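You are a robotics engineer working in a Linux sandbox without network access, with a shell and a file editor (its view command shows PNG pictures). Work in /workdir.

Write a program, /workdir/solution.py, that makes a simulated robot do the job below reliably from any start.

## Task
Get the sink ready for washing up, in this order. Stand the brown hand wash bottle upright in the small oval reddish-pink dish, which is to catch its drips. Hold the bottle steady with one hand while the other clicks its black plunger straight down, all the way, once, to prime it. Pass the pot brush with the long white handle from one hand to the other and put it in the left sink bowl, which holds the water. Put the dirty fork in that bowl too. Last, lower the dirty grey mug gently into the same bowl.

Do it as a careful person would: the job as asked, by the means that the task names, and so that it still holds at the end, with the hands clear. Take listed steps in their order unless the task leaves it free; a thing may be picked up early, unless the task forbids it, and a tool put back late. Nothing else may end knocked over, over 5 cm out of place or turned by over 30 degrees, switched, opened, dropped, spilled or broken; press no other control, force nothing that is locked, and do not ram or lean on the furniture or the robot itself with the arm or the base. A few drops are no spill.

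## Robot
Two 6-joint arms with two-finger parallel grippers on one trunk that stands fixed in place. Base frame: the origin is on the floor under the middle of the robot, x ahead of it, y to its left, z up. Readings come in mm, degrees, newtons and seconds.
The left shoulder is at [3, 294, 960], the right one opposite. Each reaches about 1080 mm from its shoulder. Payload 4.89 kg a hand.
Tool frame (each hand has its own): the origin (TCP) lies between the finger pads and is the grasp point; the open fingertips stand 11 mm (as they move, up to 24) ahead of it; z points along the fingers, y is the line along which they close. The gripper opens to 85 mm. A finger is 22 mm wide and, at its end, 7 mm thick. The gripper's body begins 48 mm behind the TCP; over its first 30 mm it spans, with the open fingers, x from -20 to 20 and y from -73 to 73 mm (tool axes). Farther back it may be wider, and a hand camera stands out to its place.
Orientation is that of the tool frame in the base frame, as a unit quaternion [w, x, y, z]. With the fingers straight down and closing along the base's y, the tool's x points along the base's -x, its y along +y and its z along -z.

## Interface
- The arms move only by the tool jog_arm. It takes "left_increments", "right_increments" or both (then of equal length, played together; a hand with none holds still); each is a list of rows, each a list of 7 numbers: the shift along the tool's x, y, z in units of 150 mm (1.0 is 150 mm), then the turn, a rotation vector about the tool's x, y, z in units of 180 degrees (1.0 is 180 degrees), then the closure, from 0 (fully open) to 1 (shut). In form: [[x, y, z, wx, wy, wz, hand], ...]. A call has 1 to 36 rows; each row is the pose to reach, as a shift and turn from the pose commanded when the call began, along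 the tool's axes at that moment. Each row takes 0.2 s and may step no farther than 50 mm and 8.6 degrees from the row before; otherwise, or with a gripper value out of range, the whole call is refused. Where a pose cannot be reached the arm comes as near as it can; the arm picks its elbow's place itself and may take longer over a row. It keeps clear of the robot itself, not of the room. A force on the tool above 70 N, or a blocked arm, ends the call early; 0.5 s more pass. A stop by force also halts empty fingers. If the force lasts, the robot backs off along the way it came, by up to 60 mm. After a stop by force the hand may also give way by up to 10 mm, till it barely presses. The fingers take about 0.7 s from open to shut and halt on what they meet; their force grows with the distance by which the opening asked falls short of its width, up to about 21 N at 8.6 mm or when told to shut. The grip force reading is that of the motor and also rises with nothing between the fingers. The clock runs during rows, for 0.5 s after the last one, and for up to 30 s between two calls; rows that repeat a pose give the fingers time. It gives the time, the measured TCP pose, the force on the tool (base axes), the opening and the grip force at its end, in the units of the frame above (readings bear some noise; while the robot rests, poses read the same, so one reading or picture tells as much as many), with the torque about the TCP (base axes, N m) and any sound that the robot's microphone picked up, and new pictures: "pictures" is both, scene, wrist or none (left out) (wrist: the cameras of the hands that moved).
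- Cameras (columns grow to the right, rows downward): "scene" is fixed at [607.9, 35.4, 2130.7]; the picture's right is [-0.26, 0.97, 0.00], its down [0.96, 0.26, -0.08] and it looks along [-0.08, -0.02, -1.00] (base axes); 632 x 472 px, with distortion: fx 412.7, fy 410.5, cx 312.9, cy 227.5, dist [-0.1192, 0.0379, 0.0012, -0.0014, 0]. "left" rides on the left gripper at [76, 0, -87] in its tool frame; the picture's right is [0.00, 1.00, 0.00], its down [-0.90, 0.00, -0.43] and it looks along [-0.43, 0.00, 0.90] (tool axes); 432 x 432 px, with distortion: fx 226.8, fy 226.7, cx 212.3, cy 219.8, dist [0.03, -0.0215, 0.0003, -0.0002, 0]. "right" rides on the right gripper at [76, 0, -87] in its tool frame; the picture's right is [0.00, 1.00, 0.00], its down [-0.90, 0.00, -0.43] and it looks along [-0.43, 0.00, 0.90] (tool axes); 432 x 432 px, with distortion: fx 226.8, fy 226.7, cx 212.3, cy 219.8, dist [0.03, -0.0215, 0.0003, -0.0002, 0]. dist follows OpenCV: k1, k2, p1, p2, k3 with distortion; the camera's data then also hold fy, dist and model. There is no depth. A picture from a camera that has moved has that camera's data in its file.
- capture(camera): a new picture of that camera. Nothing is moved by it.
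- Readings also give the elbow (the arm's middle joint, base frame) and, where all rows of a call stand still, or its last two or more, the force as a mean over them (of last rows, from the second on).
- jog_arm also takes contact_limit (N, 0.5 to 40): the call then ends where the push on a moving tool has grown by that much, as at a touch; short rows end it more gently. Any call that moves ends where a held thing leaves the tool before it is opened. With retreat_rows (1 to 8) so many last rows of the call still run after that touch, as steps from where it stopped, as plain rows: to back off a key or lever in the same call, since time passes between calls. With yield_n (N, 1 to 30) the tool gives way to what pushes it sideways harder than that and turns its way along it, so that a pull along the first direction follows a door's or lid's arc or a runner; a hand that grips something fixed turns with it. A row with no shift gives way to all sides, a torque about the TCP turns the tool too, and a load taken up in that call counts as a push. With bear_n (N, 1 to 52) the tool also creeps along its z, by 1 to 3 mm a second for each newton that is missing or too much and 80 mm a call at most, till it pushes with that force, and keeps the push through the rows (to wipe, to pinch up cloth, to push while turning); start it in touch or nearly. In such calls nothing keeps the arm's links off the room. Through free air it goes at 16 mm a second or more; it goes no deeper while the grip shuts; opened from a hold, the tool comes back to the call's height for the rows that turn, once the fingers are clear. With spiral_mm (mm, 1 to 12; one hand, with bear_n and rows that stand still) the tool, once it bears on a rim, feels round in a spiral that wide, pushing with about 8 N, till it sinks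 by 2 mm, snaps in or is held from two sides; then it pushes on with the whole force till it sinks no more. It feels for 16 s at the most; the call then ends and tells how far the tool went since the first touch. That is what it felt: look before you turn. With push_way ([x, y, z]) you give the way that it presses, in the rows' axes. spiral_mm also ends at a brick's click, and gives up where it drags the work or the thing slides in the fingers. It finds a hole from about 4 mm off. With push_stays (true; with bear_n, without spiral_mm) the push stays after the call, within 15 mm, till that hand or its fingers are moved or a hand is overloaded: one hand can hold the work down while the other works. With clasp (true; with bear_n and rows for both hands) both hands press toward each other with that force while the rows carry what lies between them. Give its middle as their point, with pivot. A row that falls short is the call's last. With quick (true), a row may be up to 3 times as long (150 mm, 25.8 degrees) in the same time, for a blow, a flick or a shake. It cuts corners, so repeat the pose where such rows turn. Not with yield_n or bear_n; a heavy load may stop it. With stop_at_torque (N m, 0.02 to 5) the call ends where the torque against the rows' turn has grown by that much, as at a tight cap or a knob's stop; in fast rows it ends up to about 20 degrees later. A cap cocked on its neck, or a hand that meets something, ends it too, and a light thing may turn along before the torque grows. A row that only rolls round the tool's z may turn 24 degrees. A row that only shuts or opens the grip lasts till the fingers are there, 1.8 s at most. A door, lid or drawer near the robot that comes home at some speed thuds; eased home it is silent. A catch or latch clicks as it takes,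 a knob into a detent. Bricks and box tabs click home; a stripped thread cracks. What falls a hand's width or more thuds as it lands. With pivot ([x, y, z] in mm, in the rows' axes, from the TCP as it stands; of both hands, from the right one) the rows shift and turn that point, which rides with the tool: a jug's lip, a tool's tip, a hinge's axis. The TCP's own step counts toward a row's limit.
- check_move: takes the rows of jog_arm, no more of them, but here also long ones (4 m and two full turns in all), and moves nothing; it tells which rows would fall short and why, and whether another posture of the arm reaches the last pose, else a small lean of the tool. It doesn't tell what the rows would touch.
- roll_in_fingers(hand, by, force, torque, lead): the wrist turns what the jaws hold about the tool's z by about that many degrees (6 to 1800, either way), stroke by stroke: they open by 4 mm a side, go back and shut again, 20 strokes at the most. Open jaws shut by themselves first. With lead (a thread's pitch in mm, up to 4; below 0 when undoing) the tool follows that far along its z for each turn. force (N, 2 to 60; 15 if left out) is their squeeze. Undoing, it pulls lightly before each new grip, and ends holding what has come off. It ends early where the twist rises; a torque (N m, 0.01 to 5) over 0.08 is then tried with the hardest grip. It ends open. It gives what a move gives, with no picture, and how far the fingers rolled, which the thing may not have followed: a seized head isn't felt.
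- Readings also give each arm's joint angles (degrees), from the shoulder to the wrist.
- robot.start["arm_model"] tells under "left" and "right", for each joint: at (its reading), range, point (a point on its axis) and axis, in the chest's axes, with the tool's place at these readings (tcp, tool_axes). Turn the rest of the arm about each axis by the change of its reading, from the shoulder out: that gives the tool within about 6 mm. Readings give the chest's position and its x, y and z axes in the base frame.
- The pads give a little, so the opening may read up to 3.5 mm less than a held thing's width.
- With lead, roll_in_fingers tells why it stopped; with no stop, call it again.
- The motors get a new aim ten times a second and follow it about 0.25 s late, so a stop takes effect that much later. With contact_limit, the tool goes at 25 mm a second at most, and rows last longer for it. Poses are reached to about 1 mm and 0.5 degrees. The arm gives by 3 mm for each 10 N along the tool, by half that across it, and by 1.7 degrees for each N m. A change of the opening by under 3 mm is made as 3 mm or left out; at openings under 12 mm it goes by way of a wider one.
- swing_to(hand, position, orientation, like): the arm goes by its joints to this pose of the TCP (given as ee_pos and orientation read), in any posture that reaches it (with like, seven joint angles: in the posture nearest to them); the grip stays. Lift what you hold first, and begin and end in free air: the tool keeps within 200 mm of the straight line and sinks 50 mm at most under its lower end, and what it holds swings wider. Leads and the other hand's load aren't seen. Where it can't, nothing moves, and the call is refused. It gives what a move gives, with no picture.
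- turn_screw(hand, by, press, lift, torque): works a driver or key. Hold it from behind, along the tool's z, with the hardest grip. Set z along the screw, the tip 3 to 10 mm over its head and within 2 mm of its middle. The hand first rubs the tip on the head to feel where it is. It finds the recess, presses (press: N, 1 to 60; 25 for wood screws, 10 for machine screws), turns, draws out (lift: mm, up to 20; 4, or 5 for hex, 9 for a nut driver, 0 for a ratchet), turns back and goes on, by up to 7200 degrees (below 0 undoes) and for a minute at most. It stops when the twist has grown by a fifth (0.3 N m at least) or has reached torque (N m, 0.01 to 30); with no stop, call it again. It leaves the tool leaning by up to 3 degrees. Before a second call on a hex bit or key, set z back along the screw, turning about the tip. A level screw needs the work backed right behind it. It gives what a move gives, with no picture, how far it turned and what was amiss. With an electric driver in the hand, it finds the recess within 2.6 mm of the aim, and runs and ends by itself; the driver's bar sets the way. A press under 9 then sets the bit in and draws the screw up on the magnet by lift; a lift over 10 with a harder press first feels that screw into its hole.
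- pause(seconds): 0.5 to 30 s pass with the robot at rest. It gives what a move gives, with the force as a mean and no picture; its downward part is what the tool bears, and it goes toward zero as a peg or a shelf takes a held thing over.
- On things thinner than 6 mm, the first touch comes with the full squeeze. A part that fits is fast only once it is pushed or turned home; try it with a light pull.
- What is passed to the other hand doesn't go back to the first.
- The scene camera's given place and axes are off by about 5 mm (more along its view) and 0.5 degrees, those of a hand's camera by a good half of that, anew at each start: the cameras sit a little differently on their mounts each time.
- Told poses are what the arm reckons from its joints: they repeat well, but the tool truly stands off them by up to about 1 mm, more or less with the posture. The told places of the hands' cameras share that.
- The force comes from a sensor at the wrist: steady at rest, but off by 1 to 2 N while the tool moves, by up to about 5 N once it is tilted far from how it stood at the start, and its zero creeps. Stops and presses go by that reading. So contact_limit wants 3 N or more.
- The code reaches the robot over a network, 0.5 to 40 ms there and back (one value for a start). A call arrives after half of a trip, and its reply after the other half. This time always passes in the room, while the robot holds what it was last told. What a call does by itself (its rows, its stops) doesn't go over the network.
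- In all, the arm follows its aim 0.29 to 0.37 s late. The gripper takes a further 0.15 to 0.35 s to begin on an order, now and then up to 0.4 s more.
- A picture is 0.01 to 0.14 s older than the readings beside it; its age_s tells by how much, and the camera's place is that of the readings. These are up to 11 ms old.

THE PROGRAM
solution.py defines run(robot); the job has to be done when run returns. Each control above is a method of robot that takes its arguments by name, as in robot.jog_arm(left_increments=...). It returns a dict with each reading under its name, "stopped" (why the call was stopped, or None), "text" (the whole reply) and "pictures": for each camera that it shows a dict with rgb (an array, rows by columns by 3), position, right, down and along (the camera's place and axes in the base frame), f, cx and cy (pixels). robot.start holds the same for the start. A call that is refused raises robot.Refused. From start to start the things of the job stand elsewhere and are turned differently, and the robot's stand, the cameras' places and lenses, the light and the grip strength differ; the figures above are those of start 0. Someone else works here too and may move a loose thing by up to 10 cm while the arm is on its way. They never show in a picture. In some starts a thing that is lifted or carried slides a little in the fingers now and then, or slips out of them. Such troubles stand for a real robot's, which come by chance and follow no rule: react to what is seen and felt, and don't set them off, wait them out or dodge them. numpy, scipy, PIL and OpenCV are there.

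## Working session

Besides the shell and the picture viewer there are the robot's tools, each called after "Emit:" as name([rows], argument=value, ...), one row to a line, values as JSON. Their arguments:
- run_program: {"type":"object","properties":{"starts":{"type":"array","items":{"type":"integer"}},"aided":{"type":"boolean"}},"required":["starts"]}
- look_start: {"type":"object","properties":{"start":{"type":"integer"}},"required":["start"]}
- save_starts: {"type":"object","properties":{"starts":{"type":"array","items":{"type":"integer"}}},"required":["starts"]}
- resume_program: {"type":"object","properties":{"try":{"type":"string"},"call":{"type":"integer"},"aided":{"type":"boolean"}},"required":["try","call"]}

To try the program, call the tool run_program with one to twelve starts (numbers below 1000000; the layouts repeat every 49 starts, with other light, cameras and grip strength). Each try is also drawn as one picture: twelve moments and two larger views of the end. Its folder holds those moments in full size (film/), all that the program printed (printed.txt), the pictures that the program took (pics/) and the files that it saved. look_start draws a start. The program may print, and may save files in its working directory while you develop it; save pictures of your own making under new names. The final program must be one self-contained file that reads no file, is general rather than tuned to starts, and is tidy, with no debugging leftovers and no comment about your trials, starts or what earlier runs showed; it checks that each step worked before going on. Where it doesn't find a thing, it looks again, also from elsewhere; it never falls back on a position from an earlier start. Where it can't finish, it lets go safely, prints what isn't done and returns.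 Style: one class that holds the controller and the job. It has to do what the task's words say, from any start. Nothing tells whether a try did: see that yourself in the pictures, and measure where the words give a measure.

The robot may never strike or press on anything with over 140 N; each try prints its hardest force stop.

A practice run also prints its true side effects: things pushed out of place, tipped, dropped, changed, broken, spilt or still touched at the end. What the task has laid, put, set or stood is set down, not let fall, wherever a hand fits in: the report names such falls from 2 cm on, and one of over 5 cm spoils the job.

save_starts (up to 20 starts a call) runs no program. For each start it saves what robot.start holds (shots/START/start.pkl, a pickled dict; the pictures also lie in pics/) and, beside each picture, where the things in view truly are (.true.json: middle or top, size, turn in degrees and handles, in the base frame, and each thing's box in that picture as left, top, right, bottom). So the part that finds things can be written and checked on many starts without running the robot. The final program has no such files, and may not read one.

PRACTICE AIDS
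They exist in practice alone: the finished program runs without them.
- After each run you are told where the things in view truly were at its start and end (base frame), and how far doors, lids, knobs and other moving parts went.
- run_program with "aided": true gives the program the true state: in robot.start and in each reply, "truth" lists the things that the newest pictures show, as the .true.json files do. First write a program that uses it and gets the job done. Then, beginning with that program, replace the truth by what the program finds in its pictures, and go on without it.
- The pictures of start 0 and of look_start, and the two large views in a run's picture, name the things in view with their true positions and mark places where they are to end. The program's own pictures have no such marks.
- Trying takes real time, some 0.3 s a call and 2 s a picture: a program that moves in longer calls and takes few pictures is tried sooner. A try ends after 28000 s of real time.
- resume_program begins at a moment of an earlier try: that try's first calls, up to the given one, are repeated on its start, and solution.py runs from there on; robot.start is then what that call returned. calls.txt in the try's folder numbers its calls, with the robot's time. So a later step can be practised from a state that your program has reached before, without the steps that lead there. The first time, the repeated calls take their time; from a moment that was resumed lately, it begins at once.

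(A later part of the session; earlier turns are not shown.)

Emit:
run_program(starts=[8,9,11,12,13,14,15,17], aided=true)

```text
start 8: the program ran to its end; ended at 258 s after 109 calls; force stops 0; side effects: amber soap was dropped, not set down; picture: runs/074_start8/film.png
truly, at the start (base frame, mm): hand wash bottle middle [972.0, -65.0, 1007.0], turned 126.0 degrees; trinket dish middle [432.0, 108.0, 919.0], turned -49.0 degrees; black hand wash pump middle [974.0, -64.0, 1122.0], slid to -0.0 (shut 0.0, open 12.0); pot brush middle [689.0, -722.0, 770.0], turned 12.0 degrees; left sink bowl top [688.0, -245.0, 751.0], turned -90.0 degrees; dirty fork middle [416.0, -582.0, 921.0], turned -102.0 degrees; dirty mug middle [486.0, 499.0, 957.0], turned 168.0 degrees
truly, at the end (base frame, mm): hand wash bottle middle [432.0, 107.0, 1007.0], turned -54.0 degrees; trinket dish middle [432.0, 108.0, 919.0], turned -49.0 degrees; black hand wash pump middle [430.0, 105.0, 1122.0], slid to -0.0 (shut 0.0, open 12.0); pot brush middle [689.0, -722.0, 770.0], turned 12.0 degrees; left sink bowl top [688.0, -245.0, 751.0], turned -90.0 degrees; dirty fork middle [416.0, -582.0, 921.0], turned -102.0 degrees; dirty mug middle [486.0, 499.0, 957.0], turned 168.0 degrees; cutlery holder middle [764.0, 55.0, 995.0], turned -90.0 degrees
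truly, parts that move: black hand wash pump slides from 0 (shut) to 12 (open) mm: -0 at the start, -0 to 12 on the way, -0 at the end; pull-down spray head slides from 0 (shut) to 60 (open) mm: -0 at the start, -0 to -0 on the way, -0 at the end; utensil drawer slides from 0 (shut) to 400 (open) mm: 0 at the start, 0 to 0 on the way, 0 at the end; grey hand soap pump slides from 0 (shut) to 12 (open) mm: -0 at the start, -0 to -0 on the way, -0 at the end; tap spout turns from 0 (shut) to -75 (open) degrees: 0 at the start, 0 to 0 on the way, 0 at the end; tap lever turns from 0 (shut) to 40 (open) degrees: 0 at the start, 0 to 0 on the way, 0 at the end; tap heat collar turns from 0 (shut) to 60 (open) degrees: 0 at the start, 0 to 0 on the way, 0 at the end
SUM DROP at K [  16.  161. 1150.] call 34 w 0.0
SUM lost bottle call 34 w 0.0 at [ 14.8 144.2 905.9] yaw 129 tilt 0
SUM stand False failures 0 call 34
SUM #40 find bottle True up -4.6 fallen 5.4 true K[ 45. -35. 785.] tilt 90 seen tilt 86 err [-1.  0.  5.]
SUM DROP at K [  10.   71. 1135.] call 54 w 0.0
SUM lost bottle call 54 w 0.0 at [-137.8  107.9  981.1] yaw 69 tilt 57
SUM stand False failures 1 call 54
SUM #60 find bottle True up 2.0 fallen 6.3 true K[-19.  75. 785.] tilt 90 seen tilt 87 err [-1. -2.  6.]
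SUM #89 find bottle True up 14.8 fallen 6.2 true K[-258.  351. 1085.] tilt 0 seen tilt 0 err [1. 0. 0.]
SUM stand True failures 2 call 90
SUM #92 find bottle True up 15.5 fallen 4.7 true K[-258.  351. 1085.] tilt 0 seen tilt 0 err [-0. -4.  0.]

start 9: the program ran to its end; ended at 460 s after 168 calls; force stops 0; side effects: none; picture: runs/074_start9/film.png
truly, at the start (base frame, mm): hand wash bottle middle [871.0, 37.0, 1007.0], turned 44.0 degrees; trinket dish middle [328.0, 208.0, 919.0], turned -2.0 degrees; black hand wash pump middle [873.0, 35.0, 1122.0], slid to -0.0 (shut 0.0, open 12.0); pot brush middle [589.0, -622.0, 770.0], turned 12.0 degrees; left sink bowl top [588.0, -145.0, 751.0], turned -90.0 degrees; dirty fork middle [288.0, -483.0, 921.0], turned 74.0 degrees; dirty mug middle [317.0, 502.0, 957.0], turned 30.0 degrees
truly, at the end (base frame, mm): hand wash bottle middle [325.0, 209.0, 1007.0], turned 45.0 degrees; trinket dish middle [329.0, 207.0, 919.0], turned -4.0 degrees; black hand wash pump middle [327.0, 207.0, 1122.0], slid to -0.0 (shut 0.0, open 12.0); pot brush middle [589.0, -622.0, 770.0], turned 12.0 degrees; left sink bowl top [588.0, -145.0, 751.0], turned -90.0 degrees; dirty fork middle [288.0, -483.0, 921.0], turned 74.0 degrees; dirty mug middle [317.0, 502.0, 957.0], turned 30.0 degrees; cutlery holder middle [664.0, 155.0, 995.0], turned -90.0 degrees
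truly, parts that move: black hand wash pump slides from 0 (shut) to 12 (open) mm: -0 at the start, -0 to 12 on the way, -0 at the end; pull-down spray head slides from 0 (shut) to 60 (open) mm: -0 at the start, -0 to -0 on the way, -0 at the end; tap spout turns from 0 (shut) to -75 (open) degrees: 0 at the start, 0 to 0 on the way, 0 at the end; utensil drawer slides from 0 (shut) to 400 (open) mm: 0 at the start, 0 to 0 on the way, 0 at the end; grey hand soap pump slides from 0 (shut) to 12 (open) mm: -0 at the start, -0 to -0 on the way, -0 at the end; tap lever turns from 0 (shut) to 40 (open) degrees: 0 at the start, 0 to 0 on the way, 0 at the end; tap heat collar turns from 0 (shut) to 60 (open) degrees: 0 at the start, 0 to 0 on the way, 0 at the end; soap dispenser pump slides from 0 (shut) to 14 (open) mm: -0 at the start, -0 to -0 on the way, -0 at the end
SUM DROP at K [  52.  155. 1146.] call 33 w 24.4
SUM DROP at K [ -29.  144. 1172.] call 37 w 24.4
SUM #110 find bottle True up 2.0 fallen 8.7 true K[ 107. -319.  773.] tilt 91 seen tilt 91 err [-5.  4.  8.]
SUM #111 spot dish right NO match 2.0 0.2s K[-257.3  354.7  174.2] err [ 0.4 -1.2  0. ] 178 tilt 0
SUM stand False failures 0 call 114
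SUM #118 find bottle True up 1.0 fallen 9.5 true K[ 107. -319.  773.] tilt 91 seen tilt 91 err [-6.  4. 11.]
SUM #148 find bottle True up 8.0 fallen 0.5 true K[-262.  358. 1085.] tilt 0 seen tilt 0 err [-1. -0.  0.]
SUM stand True failures 1 call 149
SUM #151 find bottle True up 12.9 fallen 3.6 true K[-262.  358. 1085.] tilt 0 seen tilt 0 err [ 0. -5.  0.]

start 11: the program ran to its end; ended at 402 s after 162 calls; force stops 0; side effects: none; picture: runs/074_start11/film.png
truly, at the start (base frame, mm): hand wash bottle middle [856.0, 150.0, 1007.0], turned -102.0 degrees; trinket dish middle [303.0, 324.0, 919.0], turned -94.0 degrees; black hand wash pump middle [854.0, 150.0, 1122.0], slid to -0.0 (shut 0.0, open 12.0); pot brush middle [589.0, -522.0, 770.0], turned 12.0 degrees; left sink bowl top [588.0, -45.0, 751.0], turned -90.0 degrees; dirty fork middle [277.0, -429.0, 921.0], turned 98.0 degrees; dirty mug middle [466.0, 662.0, 957.0], turned 60.0 degrees; tap spout middle [746.0, -298.0, 1314.0], turned to 0.0 degrees (shut 0.0, open -75.0)
truly, at the end (base frame, mm): hand wash bottle middle [302.0, 322.0, 1007.0], turned 111.0 degrees; trinket dish middle [301.0, 320.0, 919.0], turned -92.0 degrees; black hand wash pump middle [304.0, 323.0, 1122.0], slid to -0.0 (shut 0.0, open 12.0); pot brush middle [589.0, -522.0, 770.0], turned 12.0 degrees; left sink bowl top [588.0, -45.0, 751.0], turned -90.0 degrees; dirty fork middle [277.0, -429.0, 921.0], turned 98.0 degrees; dirty mug middle [466.0, 662.0, 957.0], turned 60.0 degrees; cutlery holder middle [664.0, 255.0, 995.0], turned -90.0 degrees; dish rack middle [655.0, 376.0, 1012.0], turned -90.0 degrees; dish rack drip tray middle [655.0, 376.0, 918.0], turned -90.0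 degrees
truly, parts that move: black hand wash pump slides from 0 (shut) to 12 (open) mm: -0 at the start, -0 to 12 on the way, -0 at the end; tap spout turns from 0 (shut) to -75 (open) degrees: 0 at the start, 0 to 0 on the way, 0 at the end; pull-down spray head slides from 0 (shut) to 60 (open) mm: -0 at the start, -0 to -0 on the way, -0 at the end; utensil drawer slides from 0 (shut) to 400 (open) mm: 0 at the start, 0 to 0 on the way, 0 at the end; grey hand soap pump slides from 0 (shut) to 12 (open) mm: -0 at the start, -0 to -0 on the way, -0 at the end; tap heat collar turns from 0 (shut) to 60 (open) degrees: 0 at the start, 0 to 0 on the way, 0 at the end; tap lever turns from 0 (shut) to 40 (open) degrees: 0 at the start, 0 to 0 on the way, 0 at the end
SUM DROP at K [ -51.  131. 1280.] call 33 w 26.0
SUM DROP at K [-137.  180. 1264.] call 37 w 23.9
SUM #82 find bottle True up 2.0 fallen 18.8 true K[ 77.   3. 786.] tilt 89 seen tilt 90 err [-0.  2. -4.]
SUM #83 spot dish left NO match 2.0 0.2s K[-286.8  370.3   86.8] err [-5.1  0.5  0. ] 179 tilt 0
SUM stand False failures 0 call 85
SUM #88 find bottle True up 4.1 fallen 18.4 true K[ 77.   3. 786.] tilt 89 seen tilt 88 err [1. 1. 0.]
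SUM #118 find bottle True up 7.7 fallen 5.3 true K[-286.  367. 1085.] tilt 0 seen tilt 0 err [1. 1. 0.]
SUM stand True failures 1 call 119
SUM #121 find bottle True up 17.1 fallen 4.6 true K[-286.  367. 1085.] tilt 0 seen tilt 0 err [-0.  2.  0.]
SUM prime failed 130
SUM #133 find bottle True up 18.2 fallen 5.1 true K[-286.  367. 1085.] tilt 0 seen tilt 0 err [-0.  1.  0.]
SUM prime failed 142
SUM #145 find bottle True up 15.6 fallen 5.6 true K[-286.  367. 1085.] tilt 0 seen tilt 0 err [-1.  2.  0.]

start 12: the program ran to its end; ended at 542 s after 167 calls; force stops 0; side effects: amber soap tipped; amber soap on the floor; picture: runs/074_start12/film.png
truly, at the start (base frame, mm): hand wash bottle middle [847.0, -56.0, 1007.0], turned -108.0 degrees; trinket dish middle [319.0, 60.0, 919.0], turned -161.0 degrees; black hand wash pump middle [845.0, -55.0, 1122.0], slid to -0.0 (shut 0.0, open 12.0); pot brush middle [589.0, -722.0, 770.0], turned 12.0 degrees; left sink bowl top [588.0, -245.0, 751.0], turned -90.0 degrees; dirty fork middle [307.0, -307.0, 921.0], turned -70.0 degrees; dirty mug middle [352.0, 516.0, 957.0], turned 173.0 degrees
truly, at the end (base frame, mm): trinket dish middle [310.0, 52.0, 919.0], turned -152.0 degrees; pot brush middle [589.0, -722.0, 770.0], turned 12.0 degrees; left sink bowl top [588.0, -245.0, 751.0], turned -90.0 degrees; dirty fork middle [307.0, -307.0, 921.0], turned -70.0 degrees; dirty mug middle [352.0, 516.0, 957.0], turned 173.0 degrees; pull-down spray head middle [630.0, -603.0, 1108.0], slid to -0.0 (shut 0.0, open 60.0); tap spout middle [746.0, -498.0, 1314.0], turned to 0.0 degrees (shut 0.0, open -75.0)
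truly, parts that move: black hand wash pump slides from 0 (shut) to 12 (open) mm: -0 at the start, -0 to -0 on the way, -0 at the end; pull-down spray head slides from 0 (shut) to 60 (open) mm: -0 at the start, -0 to -0 on the way, -0 at the end; tap spout turns from 0 (shut) to -75 (open) degrees: 0 at the start, 0 to 0 on the way, 0 at the end; utensil drawer slides from 0 (shut) to 400 (open) mm: 0 at the start, 0 to 0 on the way, 0 at the end; grey hand soap pump slides from 0 (shut) to 12 (open) mm: -0 at the start, -0 to -0 on the way, -0 at the end; tap heat collar turns from 0 (shut) to 60 (open) degrees: 0 at the start, 0 to 0 on the way, 0 at the end; tap lever turns from 0 (shut) to 40 (open) degrees: 0 at the start, 0 to 0 on the way, 0 at the end; soap dispenser pump slides from 0 (shut) to 14 (open) mm: -0 at the start, -0 to -0 on the way, -0 at the end
SUM #13 spot fork right NO match 1.6 4.4s K[-276.7  -67.6  -71.7] err [10.1  0.7  1. ] -2 tilt 2
SUM #16 spot fork left NO match 1.9 4.5s K[-244.6 -183.7   85.9] err [130.1  -9.2   4. ] 156 tilt 2
SUM DROP at K [ -90.  126. 1168.] call 39 w 24.0
SUM DROP at K [-180.  205. 1170.] call 43 w 24.0
SUM #64 find bottle True up 0.8 fallen 5.5 true K[-244.  -26.   30.] tilt 91 seen tilt 87 err [170. 256. 758.]
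SUM stand False failures 0 call 65
Stopped: the bottle is nowhere to be seen.
Not done: stand the bottle in the dish; prime the pump; pass the brush into the left bowl; put the fork into the left bowl; lower the mug into the left bowl; see that the bottle still stands in the dish

start 13: the program ran to its end; ended at 167 s after 52 calls; force stops 0; side effects: amber soap tipped; picture: runs/074_start13/film.png
truly, at the start (base frame, mm): hand wash bottle middle [881.0, 92.0, 1007.0], turned 163.0 degrees; trinket dish middle [383.0, 202.0, 919.0], turned 76.0 degrees; black hand wash pump middle [882.0, 94.0, 1122.0], slid to -0.0 (shut 0.0, open 12.0); pot brush middle [639.0, -572.0, 770.0], turned 12.0 degrees; left sink bowl top [638.0, -95.0, 751.0], turned -90.0 degrees; dirty fork middle [360.0, -433.0, 922.0], turned -109.0 degrees; dirty mug middle [359.0, 431.0, 957.0], turned -112.0 degrees; cutlery holder middle [714.0, 205.0, 995.0], turned -90.0 degrees
truly, at the end (base frame, mm): hand wash bottle middle [682.0, 1.0, 785.0], turned -90.0 degrees; trinket dish middle [383.0, 202.0, 919.0], turned 76.0 degrees; black hand wash pump middle [797.0, 1.0, 788.0], slid to -0.0 (shut 0.0, open 12.0); pot brush middle [639.0, -572.0, 770.0], turned 12.0 degrees; left sink bowl top [638.0, -95.0, 751.0], turned -90.0 degrees; dirty fork middle [360.0, -433.0, 922.0], turned -109.0 degrees; dirty mug middle [359.0, 431.0, 957.0], turned -112.0 degrees; hand soap bottle middle [903.0, -19.0, 984.0], turned -63.0 degrees; cutlery holder middle [714.0, 205.0, 995.0], turned -90.0 degrees; grey hand soap pump middle [901.0, -20.0, 1078.0], slid to -0.0 (shut 0.0, open 12.0); dish rack drip tray middle [705.0, 326.0, 918.0], turned -90.0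 degrees; dish rack middle [705.0, 326.0, 1012.0], turned -90.0 degrees; cutting board middle [929.0, -276.0, 1046.0], turned -90.0 degrees; dish cloth middle [985.0, 25.0, 1154.0], its own corners [[932.0, 109.0, 1150.0], [939.0, -60.0, 1151.0], [945.0, -62.0, 1157.0], [935.0, 106.0, 1157.0]], 53% lying open; silicone scrubber middle [981.0, 40.0, 1163.0], turned -90.0 degrees; baking pan middle [822.0, 295.0, 1120.0], turned -90.0 degrees
truly, parts that move: black hand wash pump slides from 0 (shut) to 12 (open) mm: -0 at the start, -0 to -0 on the way, -0 at the end; pull-down spray head slides from 0 (shut) to 60 (open) mm: -0 at the start, -0 to -0 on the way, -0 at the end; grey hand soap pump slides from 0 (shut) to 12 (open) mm: -0 at the start, -0 to -0 on the way, -0 at the end; tap spout turns from 0 (shut) to -75 (open) degrees: 0 at the start, 0 to 0 on the way, 0 at the end
.6   58.4  809.9] yaw -146 tilt 0
SUM stand False failures 0 call 33
SUM #39 find bottle True up 1.0 fallen 19.4 true K[133. 104. 786.] tilt 89 seen tilt 87 err [-1. -2.  4.]
SUM again   berth bottle right K[-253.  297.  914.] yaw -30 tilt 0 cost 57.8 sep -43 armgap 20 q[ 31.  53.  50. -20.  20. 149.]
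SUM again   berth bottle right K[-253.  297.  914.] yaw -30 tilt 0 cost 99.9 sep -43 armgap 20 q[ 31.  53.  50. -20.  20. 149.]
SUM again   berth bottle right K[-253.  297.  914.] yaw -30 tilt 0 cost 141.9 sep -43 armgap 20 q[ 31.  53.  50. -20.  20. 149.]
SUM again   berth bottle right K[-253.  297.  914.] yaw -30 tilt 0 cost 183.7 sep -43 armgap 20 q[ 31.  53.  50. -20.  20. 149.]
SUM again   berth bottle right K[-253.  297.  914.] yaw -30 tilt 0 cost 226.2 sep -43 armgap 20 q[ 31.  53.  50. -20.  20. 149.]
SUM again   berth bottle right K[-253.  297.  914.] yaw -30 tilt 0 cost 268.1 sep -43 armgap 20 q[ 31.  53.  50. -20.  20. 149.]
SUM again   berth bottle right K[-253.  297.  914.] yaw -30 tilt 0 cost 309.7 sep -43 armgap 20 q[ 31.  53.  50. -20.  20. 149.]
SUM again   berth bottle right K[-253.  297.  914.] yaw -30 tilt 0 cost 351.7 sep -43 armgap 20 q[ 31.  53.  50. -20.  20. 149.]
Stopped: there is no place within reach for the bottle.
Not done: stand the bottle in the dish; prime the pump; pass the brush into the left bowl; put the fork into the left bowl; lower the mug into the left bowl; see that the bottle still stands in the dish
SUM again   berth bottle right K[-260.  -60.  910.] yaw -71 tilt 0 cost 38.6 sep 156 armgap 64 q[-19.   8. 122.  16.  28. 160.]
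SUM again   berth bottle right K[-260.  180.  910.] yaw -41 tilt 0 cost 76.3 sep 31 armgap 51 q[ 20.  36.  82.  -5.  20. 150.]
SUM again   berth bottle right K[-260.   -0.  910.] yaw -71 tilt 0 cost 106.7 sep 207 armgap 59 q[ -8.  12. 118.   6.  19. 147.]
SUM again   berth bottle right K[-260. -540.  910.] yaw 19 tilt 0 cost 138.5 sep 81 armgap 31 q[-104.   -4.  135.   14.   24.  155.]
SUM again   berth bottle right K[-260. -600.  910.] yaw 19 tilt 0 cost 177.3 sep 138 armgap 30 q[-101.    6.  126.   11.   21.  152.]
SUM again   berth bottle right K[-260.  120.  910.] yaw -41 tilt 0 cost 207.7 sep 91 armgap 59 q[ 14.  30.  90.   5.  26. 157.]
SUM again   berth bottle right K[-260.  -60.  910.] yaw -71 tilt 0 cost 238.3 sep 156 armgap 64 q[-19.   8. 122.  16.  28. 160.]
SUM again   berth bottle right K[-260.  180.  910.] yaw -41 tilt 0 cost 276.3 sep 31 armgap 51 q[ 20.  36.  82.  -5.  20. 150.]

start 14: the program ran to its end; ended at 502 s after 135 calls; force stops 0; side effects: amber soap tipped; picture: runs/074_start14/film.png
truly, at the start (base frame, mm): hand wash bottle middle [920.0, 109.0, 1007.0], turned 94.0 degrees; trinket dish middle [434.0, 374.0, 919.0], turned -110.0 degrees; black hand wash pump middle [923.0, 109.0, 1122.0], slid to -0.0 (shut 0.0, open 12.0); pot brush middle [689.0, -572.0, 770.0], turned 12.0 degrees; left sink bowl top [688.0, -95.0, 751.0], turned -90.0 degrees; dirty fork middle [404.0, -445.0, 921.0], turned 84.0 degrees; dirty mug middle [439.0, 635.0, 957.0], turned 66.0 degrees
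truly, at the end (base frame, mm): hand wash bottle middle [600.0, 251.0, 1019.0], turned 163.0 degrees; trinket dish middle [434.0, 374.0, 919.0], turned -110.0 degrees; black hand wash pump middle [522.0, 288.0, 1095.0], slid to -0.0 (shut 0.0, open 12.0); pot brush middle [689.0, -572.0, 770.0], turned 12.0 degrees; left sink bowl top [688.0, -95.0, 751.0], turned -90.0 degrees; dirty fork middle [404.0, -445.0, 921.0], turned 84.0 degrees; dirty mug middle [439.0, 635.0, 957.0], turned 66.0 degrees; vinegar jug cap middle [576.0, -919.0, 1219.0], turned -89.0 degrees; big plastic cup middle [426.0, -928.0, 1052.0], turned -45.0 degrees; big plastic cup middle [426.0, -928.0, 1032.0], turned -113.0 degrees; big plastic cup middle [426.0, -928.0, 1012.0], turned -90.0 degrees; cleaning vinegar jug middle [572.0, -941.0, 1067.0], turned -89.0 degrees
truly, parts that move: black hand wash pump slides from 0 (shut) to 12 (open) mm: -0 at the start, -0 to -0 on the way, -0 at the end; utensil drawer slides from 0 (shut) to 400 (open) mm: 0 at the start, 0 to 0 on the way, 0 at the end; grey hand soap pump slides from 0 (shut) to 12 (open) mm: -0 at the start, -0 to -0 on the way, -0 at the end; pull-down spray head slides from 0 (shut) to 60 (open) mm: -0 at the start, -0 to -0 on the way, -0 at the end; tap spout turns from 0 (shut) to -75 (open) degrees: 0 at the start, 0 to 0 on the way, 0 at the end; tap lever turns from 0 (shut) to 40 (open) degrees: 0 at the start, 0 to 0 on the way, 0 at the end; soap dispenser pump slides from 0 (shut) to 14 (open) mm: -0 at the start, -0 to -0 on the way, -0 at the end; tap heat collar turns from 0 (shut) to 60 (open) degrees: 0 at the start, 0 to 0 on the way, 0 at the end
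SUM DROP at K [-146.  368. 1420.] call 33 w 0.0
SUM lost bottle call 33 w 0.0 at [-172.4  320.1 1164.3] yaw -88 tilt 0
SUM stand False failures 0 call 33
Stopped: the bottle is nowhere to be seen.
Not done: stand the bottle in the dish; prime the pump; pass the brush into the left bowl; put the fork into the left bowl; lower the mug into the left bowl; see that the bottle still stands in the dish

start 15: the program ran to its end; ended at 697 s after 215 calls; force stops 0; side effects: amber soap tipped; amber soap is still touched; picture: runs/074_start15/film.png
truly, at the start (base frame, mm): hand wash bottle middle [845.0, 91.0, 1007.0], turned -92.0 degrees; trinket dish middle [332.0, 310.0, 919.0], turned -98.0 degrees; black hand wash pump middle [842.0, 91.0, 1122.0], slid to -0.0 (shut 0.0, open 12.0); pot brush middle [589.0, -572.0, 770.0], turned 12.0 degrees; left sink bowl top [588.0, -95.0, 751.0], turned -90.0 degrees; dirty fork middle [328.0, -383.0, 921.0], turned 91.0 degrees; dirty mug middle [452.0, 629.0, 957.0], turned -64.0 degrees; baking pan middle [772.0, 295.0, 1120.0], turned -90.0 degrees; cutlery holder middle [664.0, 205.0, 995.0], turned -90.0 degrees
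truly, at the end (base frame, mm): hand wash bottle middle [134.0, 56.0, 817.0], turned 177.0 degrees; trinket dish middle [332.0, 310.0, 919.0], turned -99.0 degrees; black hand wash pump middle [128.0, -59.0, 818.0], slid to -0.0 (shut 0.0, open 12.0); pot brush middle [589.0, -572.0, 770.0], turned 12.0 degrees; dirty fork middle [328.0, -383.0, 921.0], turned 91.0 degrees; dirty mug middle [452.0, 629.0, 957.0], turned -64.0 degrees; pull-down spray head middle [630.0, -453.0, 1108.0], slid to -0.0 (shut 0.0, open 60.0); tap spout middle [746.0, -348.0, 1314.0], turned to 0.0 degrees (shut 0.0, open -75.0); tap lever middle [817.0, -349.0, 1041.0], turned to 0.0 degrees (shut 0.0, open 40.0); dish soap cap middle [871.0, -463.0, 1065.0], turned -84.0 degrees; tap heat collar middle [826.0, -338.0, 990.0], turned to 0.0 degrees (shut 0.0, open 60.0); soap dispenser pump middle [827.0, -633.0, 972.0], slid to -0.0 (shut 0.0, open 14.0); spout brush middle [868.0, -684.0, 1016.0], turned 88.0 degrees; sink stopper middle [728.0, -725.0, 924.0], turned -90.0 degrees; dish soap bottle middle [871.0, -463.0, 987.0], turned -84.0 degrees; straw brush middle [887.0, -717.0, 999.0], turned 88.0 degrees
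truly, parts that move: black hand wash pump slides from 0 (shut) to 12 (open) mm: -0 at the start, -0 to -0 on the way, -0 at the end; pull-down spray head slides from 0 (shut) to 60 (open) mm: -0 at the start, -0 to -0 on the way, -0 at the end; tap spout turns from 0 (shut) to -75 (open) degrees: 0 at the start, 0 to 0 on the way, 0 at the end; utensil drawer slides from 0 (shut) to 400 (open) mm: 0 at the start, 0 to 0 on the way, 0 at the end; grey hand soap pump slides from 0 (shut) to 12 (open) mm: -0 at the start, -0 to -0 on the way, -0 at the end; tap heat collar turns from 0 (shut) to 60 (open) degrees: 0 at the start, 0 to 0 on the way, 0 at the end; tap lever turns from 0 (shut) to 40 (open) degrees: 0 at the start, 0 to 0 on the way, 0 at the end; soap dispenser pump slides from 0 (shut) to 14 (open) mm: -0 at the start, -0 to -0 on the way, -0 at the end
SUM #22 spot bottle right ok match 12.4 0.3s K[263.8 198.6 -71.8] moved 12.5 0 err [-9.7  7.5  0. ] 20 tilt 0
SUM DROP at K [-171.  175. 1282.] call 33 w 24.3
SUM DROP at K [-200.  191. 1271.] call 37 w 24.3
SUM #64 find bottle True up 1.8 fallen 5.3 true K[-458.   74.  816.] tilt 91 seen tilt 38 err [265. 384. 243.]
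SUM stand False failures 0 call 65
SUM #75 find bottle True up 0.8 fallen 6.8 true K[-458.   74.  816.] tilt 91 seen tilt 40 err [266. 385. 240.]
SUM stand None failures 1 call 79
SUM #109 find bottle True up 2.0 fallen 1.8 true K[-458.   74.  816.] tilt 91 seen tilt 0 err [198. 302. 269.]
SUM stand None failures 2 call 112
Stopped: the bottle is nowhere to be seen.
Not done: stand the bottle in the dish; prime the pump; pass the brush into the left bowl; put the fork into the left bowl; lower the mug into the left bowl; see that the bottle still stands in the dish

start 17: the program ran to its end; ended at 255 s after 107 calls; force stops 0; side effects: amber soap was dropped, not set down; picture: runs/074_start17/film.png
truly, at the start (base frame, mm): hand wash bottle middle [936.0, 35.0, 1007.0], turned 135.0 degrees; trinket dish middle [396.0, 33.0, 919.0], turned -107.0 degrees; black hand wash pump middle [938.0, 37.0, 1122.0], slid to -0.0 (shut 0.0, open 12.0); pot brush middle [689.0, -622.0, 770.0], turned 12.0 degrees; left sink bowl top [688.0, -145.0, 751.0], turned -90.0 degrees; dirty fork middle [409.0, -262.0, 921.0], turned 87.0 degrees; dirty mug middle [427.0, 336.0, 957.0], turned 32.0 degrees
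truly, at the end (base frame, mm): hand wash bottle middle [394.0, 38.0, 1007.0], turned 62.0 degrees; trinket dish middle [396.0, 33.0, 919.0], turned -107.0 degrees; black hand wash pump middle [396.0, 37.0, 1122.0], slid to -0.0 (shut 0.0, open 12.0); pot brush middle [689.0, -622.0, 770.0], turned 12.0 degrees; left sink bowl top [688.0, -145.0, 751.0], turned -90.0 degrees; dirty fork middle [409.0, -262.0, 921.0], turned 87.0 degrees; dirty mug middle [427.0, 336.0, 957.0], turned 32.0 degrees; big plastic cup middle [426.0, -978.0, 1052.0], turned -45.0 degrees; big plastic cup middle [426.0, -978.0, 1032.0], turned -113.0 degrees; big plastic cup middle [426.0, -978.0, 1012.0], turned -90.0 degrees
truly, parts that move: black hand wash pump slides from 0 (shut) to 12 (open) mm: -0 at the start, -0 to 12 on the way, -0 at the end; utensil drawer slides from 0 (shut) to 400 (open) mm: 0 at the start, 0 to 0 on the way, 0 at the end; grey hand soap pump slides from 0 (shut) to 12 (open) mm: -0 at the start, -0 to -0 on the way, -0 at the end; pull-down spray head slides from 0 (shut) to 60 (open) mm: -0 at the start, -0 to -0 on the way, -0 at the end; tap spout turns from 0 (shut) to -75 (open) degrees: 0 at the start, 0 to 0 on the way, 0 at the end; tap lever turns from 0 (shut) to 40 (open) degrees: 0 at the start, 0 to 0 on the way, 0 at the end; tap heat collar turns from 0 (shut) to 60 (open) degrees: 0 at the start, 0 to 0 on the way, 0 at the end
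SUM DROP at K [  60.  137. 1136.] call 33 w 0.0
SUM lost bottle call 33 w 0.0 at [ 68.6  99.2 896.9] yaw 168 tilt 0
SUM stand False failures 0 call 33
SUM #39 find bottle True up 8.8 fallen 9.1 true K[ 38.  -7. 786.] tilt 89 seen tilt 86 err [-1.  2.  5.]
SUM DROP at K [ -71.  -54. 1055.] call 53 w 0.0
SUM lost bottle call 53 w 0.0 at [ 69.   69.4 925.6] yaw -46 tilt 67
SUM stand False failures 1 call 53
SUM #59 find bottle True up 1.1 fallen 17.7 true K[-50. -29. 785.] tilt 90 seen tilt 90 err [-0.  3. -0.]
SUM #88 find bottle True up 16.2 fallen 5.3 true K[-295.  184. 1085.] tilt 0 seen tilt 0 err [-2. -1.  0.]
SUM stand True failures 2 call 89
SUM #90 find bottle True up 17.1 fallen 3.0 true K[-295.  184. 1085.] tilt 0 seen tilt 0 err [-2. -1.  0.]
```

```bash
cd /workdir; for s in 12 15; do echo == $s; awk '/DROP/{f=1} f{print}' runs/074_start$s/log.txt | cut -c1-210 | head -36; done
```

```text
== 12
SUM DROP at K [ -90.  126. 1168.] call 39 w 24.0
#40 t99.6 R play<play<travel<put_down n5  p[ 425.3  -65.7 1172.1] F[-3.4 -3.6  0.5] M[0.16, -0.1, 0.12] w24.0 g41.9  
#41 t101.7 R play<play<travel<put_down n4  p[ 425.4  -65.6 1171.6] F[-3.1 -4.  -1.8] M[0.11, -0.09, 0.16] w60.3 g0.1  
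#42 t102.9 R play<play<travel<put_down n3  p[ 391.2  -90.3 1187.2] F[-3.2 -2.8 -1.7] M[0.04, -0.09, 0.04] w60.3 g0.1  
#43 t104.8 R play<play<travel<put_down n2  p[ 391.6  -90.1 1188.1] F[-3.3 -3.4  0.4] M[0.12, -0.08, 0.1] w24.0 g42.1  
SUM DROP at K [-180.  205. 1170.] call 43 w 24.0
#44 t107.5 R play<play<travel<put_down n10  p[ 324.6   61.3 1160.4] F[-3.1 -4.2  0.5] M[0.14, -0.05, 0.32] w24.0 g41.6  
#45 t111.4 L play<play<travel<<genexpr> n16  p[ 296.6  189.9 1140.8] F[ 1.9 -1.8 -3.9] M[-0.19, 0.14, -0.11] w85.2 g0.2  
#47 HELD bottle change 29 mm 17 deg tilt 2 off-side 28 centre err [ 0.8 -2.4 -1.5] true tilt 3
#48 spot dish left ok match 11.2 0.2s K[-271.7  312.7   18.7] moved 5.4 0 err [ 0.2 -4.4  0. ] 180 tilt 0
#49 t114.3 R play<play<follow<line n7  p[ 320.1   63.8 1148.8] F[-3.9 -3.1  1.2] M[0.02, -0.01, -0.06] w24.0 g41.9  
#51 HELD bottle change 5 mm 6 deg tilt 2 off-side 39 centre err [ 0.7 -2.2 -1.8] true tilt 2
#52 spot dish left ok match 11.5 0.2s K[-271.2  307.3   22.8] moved 5.4 4 err [1.6 0.9 0. ] -176 tilt 0
#53 t116.8 R play<play<follow<line n5  p[ 319.9   58.5 1134. ] F[-4.  -2.8  1.3] M[0.0, 0.01, -0.18] w24.0 g41.4  
#54 t119.5 R play<play<follow<line n12 {'contact_limit': 4.0} p[ 319.3   58.1 1112.8] F[-3.1 -2.6  1.7] M[0.03, -0.05, -0.11] w24.0 g41.6 stopped in row 11 (right hand): the force on the tool changed by as much
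   lowered True [-0.1 -0.1 -0.9]
#56 HELD bottle change 0 mm 1 deg tilt 0 off-side 45 centre err [ 0.1 -1.9 -2. ] true tilt 2
#57 spot dish left ok match 10.9 0.2s K[-271.3  306.7   22.4] moved 0.6 0 err [1.9 1.4 0. ] -177 tilt 0
   sits True [-0.5  0.4  3. ] tilt 0.3
#58 t121.7 R play<play<set_fingers<duck n2  p[ 319.3   58.1 1112.3] F[-3.3 -2.9 -1.4] M[0.01, 0.0, -0.1] w33.6 g0.1  
#59 t122.9 R play<play<follow<line n8 {'contact_limit': 7} p[ 319.1   58.9 1112. ] F[-3.2 -3.3  2.3] M[0.02, 0.09, -0.01] w33.6 g0.5 stopped in row 3 (right hand): the force on the tool changed by as much as wa
#60 t124.4 R play<play<set_fingers<release n2  p[ 319.3   58.  1111.7] F[-3.4 -3.6 -0.9] M[0.02, -0.02, -0.05] w44.4 g0.0  
#61 t126.9 R play<play<follow<line n9  p[ 264.7   -2.1 1135.7] F[-3.7 -2.9 -1.7] M[0.05, -0.08, -0.15] w44.4 g0.0  
#62 t132.4 R play<play<travel<park n23  p[ 328.6 -479.5 1281.6] F[0.  0.1 0.2] M[0.01, -0.01, 0.0] w44.4 g0.1  ['heard: thud, thud, thud']
#63 t134.3 L play<play<travel<<genexpr> n6  p[ 340.1  187.7 1197.1] F[ 3.3 -2.9 -3. ] M[0.02, 0.39, -0.32] w85.2 g0.0  
SUM #64 find bottle True up 0.8 fallen 5.5 true K[-244.  -26.   30.] tilt 91 seen tilt 87 err [170. 256. 758.]
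#65 spot dish left ok match 15.6 0.2s K[-279.9  304.1   28.4] moved 8.9 6 err [-0.9 -3.5  0. ] -180 tilt 0
SUM stand False failures 0 call 65
#66 t142.3 L play<play<travel<<genexpr> n27  p[ 336.1  102.1 1117.4] F[ 1.5 -0.4 -0.5] M[0.04, 0.2, -0.03] w85.2 g0.1  
#67 spot dish left ok match 16.4 0.3s K[-278.5  300.7   29.5] moved 3.7 1 err [-0.5  0.2  0. ] -179 tilt 0
#68 t146.6 L play<play<travel<park n17  p[ 330.4  480.1 1279.2] F[0.2 0.4 0.3] M[-0.06, 0.0, 0.0] w85.2 g0.1  
#69 t151.2 R play<play<travel<<genexpr> n19  p[ 506.9 -241.5 1078.4] F[-1.2 -0.9  0.5] M[0.15, -0.15, -0.05] w44.4 g0.0  
#70 find bottle False up 1.0 fallen 2.9 true K[-244.  -26.   30.] tilt 91
#71 t157.6 R play<play<travel<park n19  p[ 330.2 -479.3 1280.2] F[0.2 0.1 0.1] M[0.01, 0.06, 0.01] w44.4 g0.1  
#72 t163.0 L play<play<travel<<genexpr> n23  p[ 524.6 -137.5 1078. ] F[ 1.  -0.3 -1.2] M[0.01, 0.13, -0.02] w85.2 g0.0  
#73 find bottle False up 1.4 fallen -1.9 true K[-244.  -26.   30.] tilt 91
== 15
SUM DROP at K [-171.  175. 1282.] call 33 w 24.3
#34 t76.6 R play<play<travel<put_down n3  p[ 395.5   69.9 1283.9] F[ 0.3 -1.9  0.5] M[0.06, 0.1, 0.17] w24.3 g24.1  
#35 t78.7 R play<play<travel<put_down n4  p[ 395.6   69.9 1283.2] F[ 0.2 -2.4 -1.6] M[0.01, 0.07, 0.19] w60.2 g0.2  
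#36 t80.0 R play<play<travel<put_down n3  p[ 374.3   32.6 1299.6] F[ 0.  -1.4 -2. ] M[0.01, 0.04, 0.08] w60.2 g0.0  
#37 t82.3 R play<play<travel<put_down n2  p[ 374.5   33.  1299.7] F[ 0.  -1.8  0.3] M[0.07, 0.07, 0.12] w24.3 g24.0  
SUM DROP at K [-200.  191. 1271.] call 37 w 24.3
#38 t86.0 R play<play<travel<put_down n15  p[ 330.   310.5 1159.8] F[ 0.3 -2.3  0.4] M[0.07, 0.09, 0.21] w24.3 g23.5  
#39 t92.8 L play<play<travel<<genexpr> n29  p[ 394.8  196.3 1140.9] F[-0.5 -1.1  1.6] M[-0.03, -0.08, -0.1] w85.1 g0.2  
#41 HELD bottle change 31 mm 9 deg tilt 2 off-side 33 centre err [-0.4  0.1 -2.1] true tilt 3
#42 spot dish left ok match 13.4 0.2s K[-258.1  403.5   87.6] moved 3.6 11 err [2.4 0.2 0. ] -175 tilt 0
#43 t95.3 R play<play<follow<line n5  p[ 329.9  304.1 1150.8] F[-0.3 -1.9  0.8] M[-0.01, 0.11, 0.08] w24.3 g23.5  
#45 HELD bottle change 3 mm 1 deg tilt 1 off-side 38 centre err [ 0.6  1.3 -1.5] true tilt 1
#46 spot dish left ok match 13.2 0.2s K[-258.3  403.5   88.1] moved 0.2 0 err [2.4 0.  0. ] -174 tilt 0
#47 t97.8 R play<play<follow<line n5  p[ 330.6  304.6 1135.4] F[ 0.1 -2.   1.2] M[-0.03, 0.14, 0.14] w24.3 g23.5  
#48 t100.5 R play<play<follow<line n12 {'contact_limit': 4.0} p[ 329.8  304.1 1115.3] F[-0.2 -2.2  1.5] M[0.07, 0.07, 0.11] w24.3 g24.1 stopped in row 11 (right hand): the force on the tool changed by as much a
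   lowered True [-0.5 -0.5 -0.1]
#50 HELD bottle change 2 mm 1 deg tilt 1 off-side 38 centre err [ 1.1  0.7 -1.2] true tilt 2
#51 spot dish left ok match 12.1 0.2s K[-260.   408.    84.7] moved 4.8 3 err [-1.7 -2.3  0. ] -177 tilt 0
   sits True [ 3.  -5.3  3.8] tilt 0.5
#52 t102.8 R play<play<set_fingers<duck n2  p[ 330.   304.2 1114.8] F[ 0.1 -2.  -1.7] M[-0.01, 0.09, 0.12] w32.6 g0.0  
#53 t104.0 R play<play<follow<line n9 {'contact_limit': 7} p[ 330.7  304.2 1113.3] F[ 0.3 -1.8 -1.5] M[0.04, 0.05, 0.11] w32.6 g0.1 stopped in row 4 (right hand): the force on the tool changed by as much as was
#54 t105.5 R play<play<set_fingers<release n2  p[ 331.   304.5 1113.9] F[ 0.  -2.3 -2.1] M[0.09, 0.01, 0.11] w43.5 g0.1  
#55 t108.0 R play<play<follow<line n9  p[ 292.1  234.2 1142.8] F[ 0.5 -1.6 -1.8] M[-0.02, 0.07, 0.17] w44.2 g0.0  
#56 t114.3 R play<play<travel<park n26  p[ 327.  -480.2 1279.3] F[ 0.5 -0.3 -0.2] M[0.05, 0.1, -0.01] w44.2 g0.1  
   off by 3.1 mm 0.5 deg q [-42.4 -29.1  90.2  61.3  89.7 -42.2] want [-41.5 -28.4  89.7  61.3  90.  -41.5]
#57 t116.8 L play<play<travel<<genexpr> n9  p[ 310.   177.6 1197.2] F[ 1.  -0.1 -0.1] M[-0.01, 0.14, 0.06] w85.1 g0.1  
#58 find bottle False up 1.2 fallen -0.0 true K[-458.   74.  816.] tilt 91
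#59 t123.7 L play<play<travel<park n23  p[ 330.7  480.2 1279.8] F[ 0.3  0.  -0.2] M[0.0, 0.06, 0.0] w85.1 g0.1  
#60 t128.8 R play<play<travel<<genexpr> n22  p[ 309.9  177.1 1196.8] F[-0.4 -1.6  0.6] M[0.11, -0.03, 0.01] w44.2 g0.0  
#61 find bottle False up 0.5 fallen -1.0 true K[-458.   74.  816.] tilt 91
#62 t135.5 R play<play<travel<park n22  p[ 332.1 -479.6 1281.3] F[ 0.4  0.2 -0.5] M[-0.04, 0.05, 0.0] w44.2 g0.1  
#63 t139.6 L play<play<travel<<genexpr> n17  p[ 435.3  380.  1109.6] F[-0.4 -2.5  0.9] M[0.36, -0.03, -0.13] w85.1 g0.1  
SUM #64 find bottle True up 1.8 fallen 5.3 true K[-458.   74.  816.] tilt 91 seen tilt 38 err [265. 384. 243.]
#65 spot dish left ok match 4.1 0.2s K[-255.2  412.3   84.4] moved 6.4 0 err [-6.7  1.8  0. ] -177 tilt 0
SUM stand False failures 0 call 65
#66 t147.9 L play<play<travel<<genexpr> n27  p[ 344.   264.7 1117.8] F[-0.2 -0.2  0.4] M[0.01, 0.0, 0.0] w85.1 g0.0  
```

```bash
cd /workdir && for s in 9 11; do echo == $s; awk '/DROP/{f=1} f{print}' runs/074_start$s/log.txt | grep -E "DROP|HELD|sits|lowered|heard|release|duck" | cut -c1-210 | head -14; done; echo; grep -A45 "find bottle True up 7.7" runs/074_start11/log.txt | cut -c1-200 | grep -vE "off by|park"
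```

```text
== 9
SUM DROP at K [  52.  155. 1146.] call 33 w 24.4
SUM DROP at K [ -29.  144. 1172.] call 37 w 24.4
#41 HELD bottle change 33 mm 9 deg tilt 4 off-side 26 centre err [-3.1  6.6 -2.8] true tilt 8
#45 HELD bottle change 1 mm 1 deg tilt 0 off-side 25 centre err [-1.7  6.4 -1.6] true tilt 6
   lowered True [-0.1  0.4  4.4]
#51 HELD bottle change 1 mm 1 deg tilt 0 off-side 25 centre err [-0.6  6.5 -1.4] true tilt 5
   sits True [0.4 2.3 8.6] tilt 0.3
#53 t101.9 R play<play<set_fingers<duck n2  p[ 321.6  209.6 1120.6] F[-2.  -0.8  1.9] M[-0.02, 0.1, 0.06] w32.8 g0.1  
#55 t104.5 R play<play<set_fingers<release n2  p[ 321.8  209.3 1119.9] F[-1.6 -1.2 -0.8] M[-0.03, 0.15, 0.07] w44.1 g0.0  
#57 t116.0 R play<play<travel<park n35  p[ 331.  -479.9 1279.5] F[0.2 0.  0. ] M[0.03, 0.01, -0.02] w44.1 g0.0  ['heard: thud']
#133 HELD bottle change 26 mm 7 deg tilt 7 off-side 23 centre err [-0.2 -0.7 -2.3] true tilt 7
#137 HELD bottle change 1 mm 3 deg tilt 0 off-side 23 centre err [-0.1 -1.  -2.5] true tilt 0
   lowered True [ 0.   0.3 -1.7]
#142 HELD bottle change 2 mm 1 deg tilt 0 off-side 23 centre err [-0.3 -1.  -2.7] true tilt 1
== 11
SUM DROP at K [ -51.  131. 1280.] call 33 w 26.0
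SUM DROP at K [-137.  180. 1264.] call 37 w 23.9
#41 HELD bottle change 33 mm 9 deg tilt 7 off-side 11 centre err [ 4.4  4.5 -1.7] true tilt 10
#45 HELD bottle change 4 mm 2 deg tilt 1 off-side 9 centre err [ 6.4  3.9 -1.6] true tilt 5
   lowered True [ 0.3 -0.   2.2]
#50 HELD bottle change 3 mm 4 deg tilt 0 off-side 10 centre err [ 4.5  3.5 -1.3] true tilt 4
   sits True [-4.3  0.1  6.7] tilt 0.5
#52 t98.0 R play<play<set_fingers<duck n2  p[ 298.6  324.9 1115.9] F[-3.4  1.9 -0.5] M[-0.3, -0.32, -0.46] w32.9 g0.2  
#54 t100.8 R play<play<set_fingers<release n2  p[ 298.   324.5 1111.1] F[-3.1  2.4 -1.3] M[-0.22, -0.28, -0.41] w44.1 g0.0  
#56 t109.4 R play<play<travel<park n27  p[ 327.2 -479.2 1281.2] F[0.  0.2 0.2] M[-0.02, 0.01, -0.01] w44.1 g0.0  ['heard: thud']
#103 HELD bottle change 11 mm 9 deg tilt 5 off-side 24 centre err [ 0.5  0.8 -0.9] true tilt 4
#107 HELD bottle change 4 mm 6 deg tilt 1 off-side 23 centre err [-0.2 -0.9 -1.3] true tilt 1
   lowered True [ 0.7 -0.1 -1.3]
#112 HELD bottle change 2 mm 3 deg tilt 0 off-side 24 centre err [-1.  -1.  -2.2] true tilt 0

SUM #118 find bottle True up 7.7 fallen 5.3 true K[-286.  367. 1085.] tilt 0 seen tilt 0 err [1. 1. 0.]
#119 spot dish left ok match 12.9 0.3s K[-288.6  364.7   84.2] moved 1.9 1 err [ 0.5 -1.1  0. ] 176 tilt 0
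SUM stand True failures 1 call 119
Done: stand the bottle in the dish
#120 t286.0 L play<play<travel<<genexpr> n22  p[ 279.5  194.1 1197.3] F[ 0.9 -0.5  1.6] M[-0.09, 0.08, 0.07] w44.1 g0.0  
SUM #121 find bottle True up 17.1 fallen 4.6 true K[-286.  367. 1085.] tilt 0 seen tilt 0 err [-0.  2.  0.]
#122 spot dish left ok match 11.0 0.2s K[-286.7  367.2   80.9] moved 3.1 3 err [-2.   0.7  0. ] 173 tilt 0
   grip bottle right gaps 49 83 20 ahead 8 z[-85.5  39.  -34.2] x[-31.1  14.2  94. ] q[45.  48.  43.2 47.3 28.4 42.4] 0.4s
#124 t298.9 R play<play<travel<grasp n24  p[ 385.   286.9 1112.9] F[-1.6  1.3 -1.6] M[0.0, 0.01, 0.07] w44.1 g0.1  
#125 spot bottle True up 5.3 fallen -99.0 true K[-286.  367. 1085.] tilt 0 seen tilt 0 err [ 0. -1.  0.]
#126 t302.4 R play<play<follow<line n13 {'contact_limit': 6} p[ 344.5  301.8 1096.9] F[-2.1  1.5 -1.5] M[0.0, -0.04, 0.07] w44.1 g0.0  
#127 spot bottle True up 2.4 fallen -99.0 true K[-286.  367. 1085.] tilt 0 seen tilt 0 err [ 1. -1.  0.]
#128 t305.6 R play<play<follow<line n11 {'contact_limit': 6} p[ 311.2  317.3 1083.7] F[-1.5  0.8 -1. ] M[0.0, -0.06, 0.03] w44.1 g0.1  
#129 spot bottle False up 0.8 fallen -99.0 true K[-286.  367. 1085.] tilt 0
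#130 t308.2 R play<play<follow<line n8  p[ 381.7  284.6 1112. ] F[-3.4  1.3 -2.2] M[0.05, 0.01, -0.03] w44.1 g0.1  
SUM prime failed 130
#132 t320.1 L play<play<travel<<genexpr> n23  p[ 279.8  191.6 1196.8] F[ 0.9 -0.7  1.3] M[-0.05, 0.09, 0.08] w44.1 g0.0  
SUM #133 find bottle True up 18.2 fallen 5.1 true K[-286.  367. 1085.] tilt 0 seen tilt 0 err [-0.  1.  0.]
#134 spot dish left ok match 10.6 0.2s K[-286.   366.8   81.1] moved 0.8 0 err [-1.8  1.4  0. ] 173 tilt 0
   grip bottle right gaps 49 83 20 ahead 8 z[-85.   40.1 -34.2] x[-30.9  14.6  94. ] q[44.8 47.  45.2 49.1 28.  43.3] 0.3s
#136 t333.1 R play<play<travel<grasp n24  p[ 380.5  283.9 1112.1] F[-1.5  1.8 -2.1] M[0.02, 0.06, 0.13] w44.1 g0.1  
#137 spot bottle True up 4.6 fallen -99.0 true K[-286.  367. 1085.] tilt 0 seen tilt 0 err [ 0. -1.  0.]
#138 t336.6 R play<play<follow<line n13 {'contact_limit': 6} p[ 343.5  302.8 1096.4] F[-2.3  1.3 -1.6] M[0.0, -0.02, 0.03] w44.1 g0.0  
#139 spot bottle True up 3.2 fallen -99.0 true K[-286.  367. 1085.] tilt 0 seen tilt 0 err [ 0. -1.  0.]
#140 t339.8 R play<play<follow<line n11 {'contact_limit': 6} p[ 311.3  317.4 1083.5] F[-1.5  1.2 -1.6] M[0.03, 0.02, 0.07] w44.1 g0.2  
#141 spot bottle False up 1.6 fallen -99.0 true K[-286.  367. 1085.] tilt 0
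#142 t342.3 R play<play<follow<line n8  p[ 382.3  283.5 1111.5] F[-2.2  1.6 -0.8] M[-0.06, -0.13, 0.07] w44.1 g0.1  
SUM prime failed 142
#144 t353.4 L play<play<travel<<genexpr> n24  p[ 323.7  192.6 1197.4] F[-0.1 -0.8  1.2] M[0.0, -0.04, -0.05] w44.1 g0.1  
SUM #145 find bottle True up 15.6 fallen 5.6 true K[-286.  367. 1085.] tilt 0 seen tilt 0 err [-1.  2.  0.]
#146 spot dish left ok match 11.0 0.2s K[-287.4  367.    84.1] moved 1.4 3 err [-1.8  0.   0. ] 176 tilt 0
   grip bottle right gaps 38 76 53 ahead 8 z[ 27.6  89.8 -34.2] x[-10.1 -32.7 -94. ] q[ 57.5  28.3 103.6 201.2  75.5  -5.4] 0.1s
#148 t366.7 R play<play<travel<grasp n27  p[ 274.5  238.5 1112.2] F[-2.3  0.6  1.9] M[-0.26, -0.06, -0.38] w44.1 g0.0  
#149 spot bottle True up 18.6 fallen -99.0 true K[-286.  367. 1085.] tilt 0 seen tilt 0 err [ 0. -0.  0.]
#150 t370.3 R play<play<follow<line n13 {'contact_limit': 6} p[ 288.3  278.3 1097. ] F[-2.9  0.7  2.6] M[-0.36, -0.07, -0.47] w44.1 g0.0  
#151 spot bottle True up 16.4 fallen -99.0 true K[-286.  367. 1085.] tilt 0 seen tilt 0 err [1. 1. 0.]
#152 t373.6 R play<play<follow<line n12 {'contact_limit': 6} p[ 299.7  314.1 1082.7] F[-3.4  1.5  3. ] M[-0.46, -0.08, -0.56] w44.1 g0.1  
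#153 spot bottle True up 12.5 fallen -99.0 true K[-286.  367. 1085.] tilt 0 seen tilt 0 err [1. 1. 0.]
#154 t375.6 R play<play<set_fingers<pinch n2  p[ 299.7  314.  1082.9] F[-3.2  1.3  3.5] M[-0.47, -0.12, -0.53] w26.4 g23.7  
#155 t377.2 L play<play<set_fingers<press n2  p[ 330.4  479.7 1280. ] F[ 1.1  0.4 -1.4] M[-0.06, 0.17, -0.02] w0.0 g19.3  
#156 t382.0 L play<play<travel<press n21  p[ 302.8  323.5 1206. ] F[ 0.5  0.6 -1. ] M[-0.08, 0.1, 0.01] w0.0 g19.2  
```

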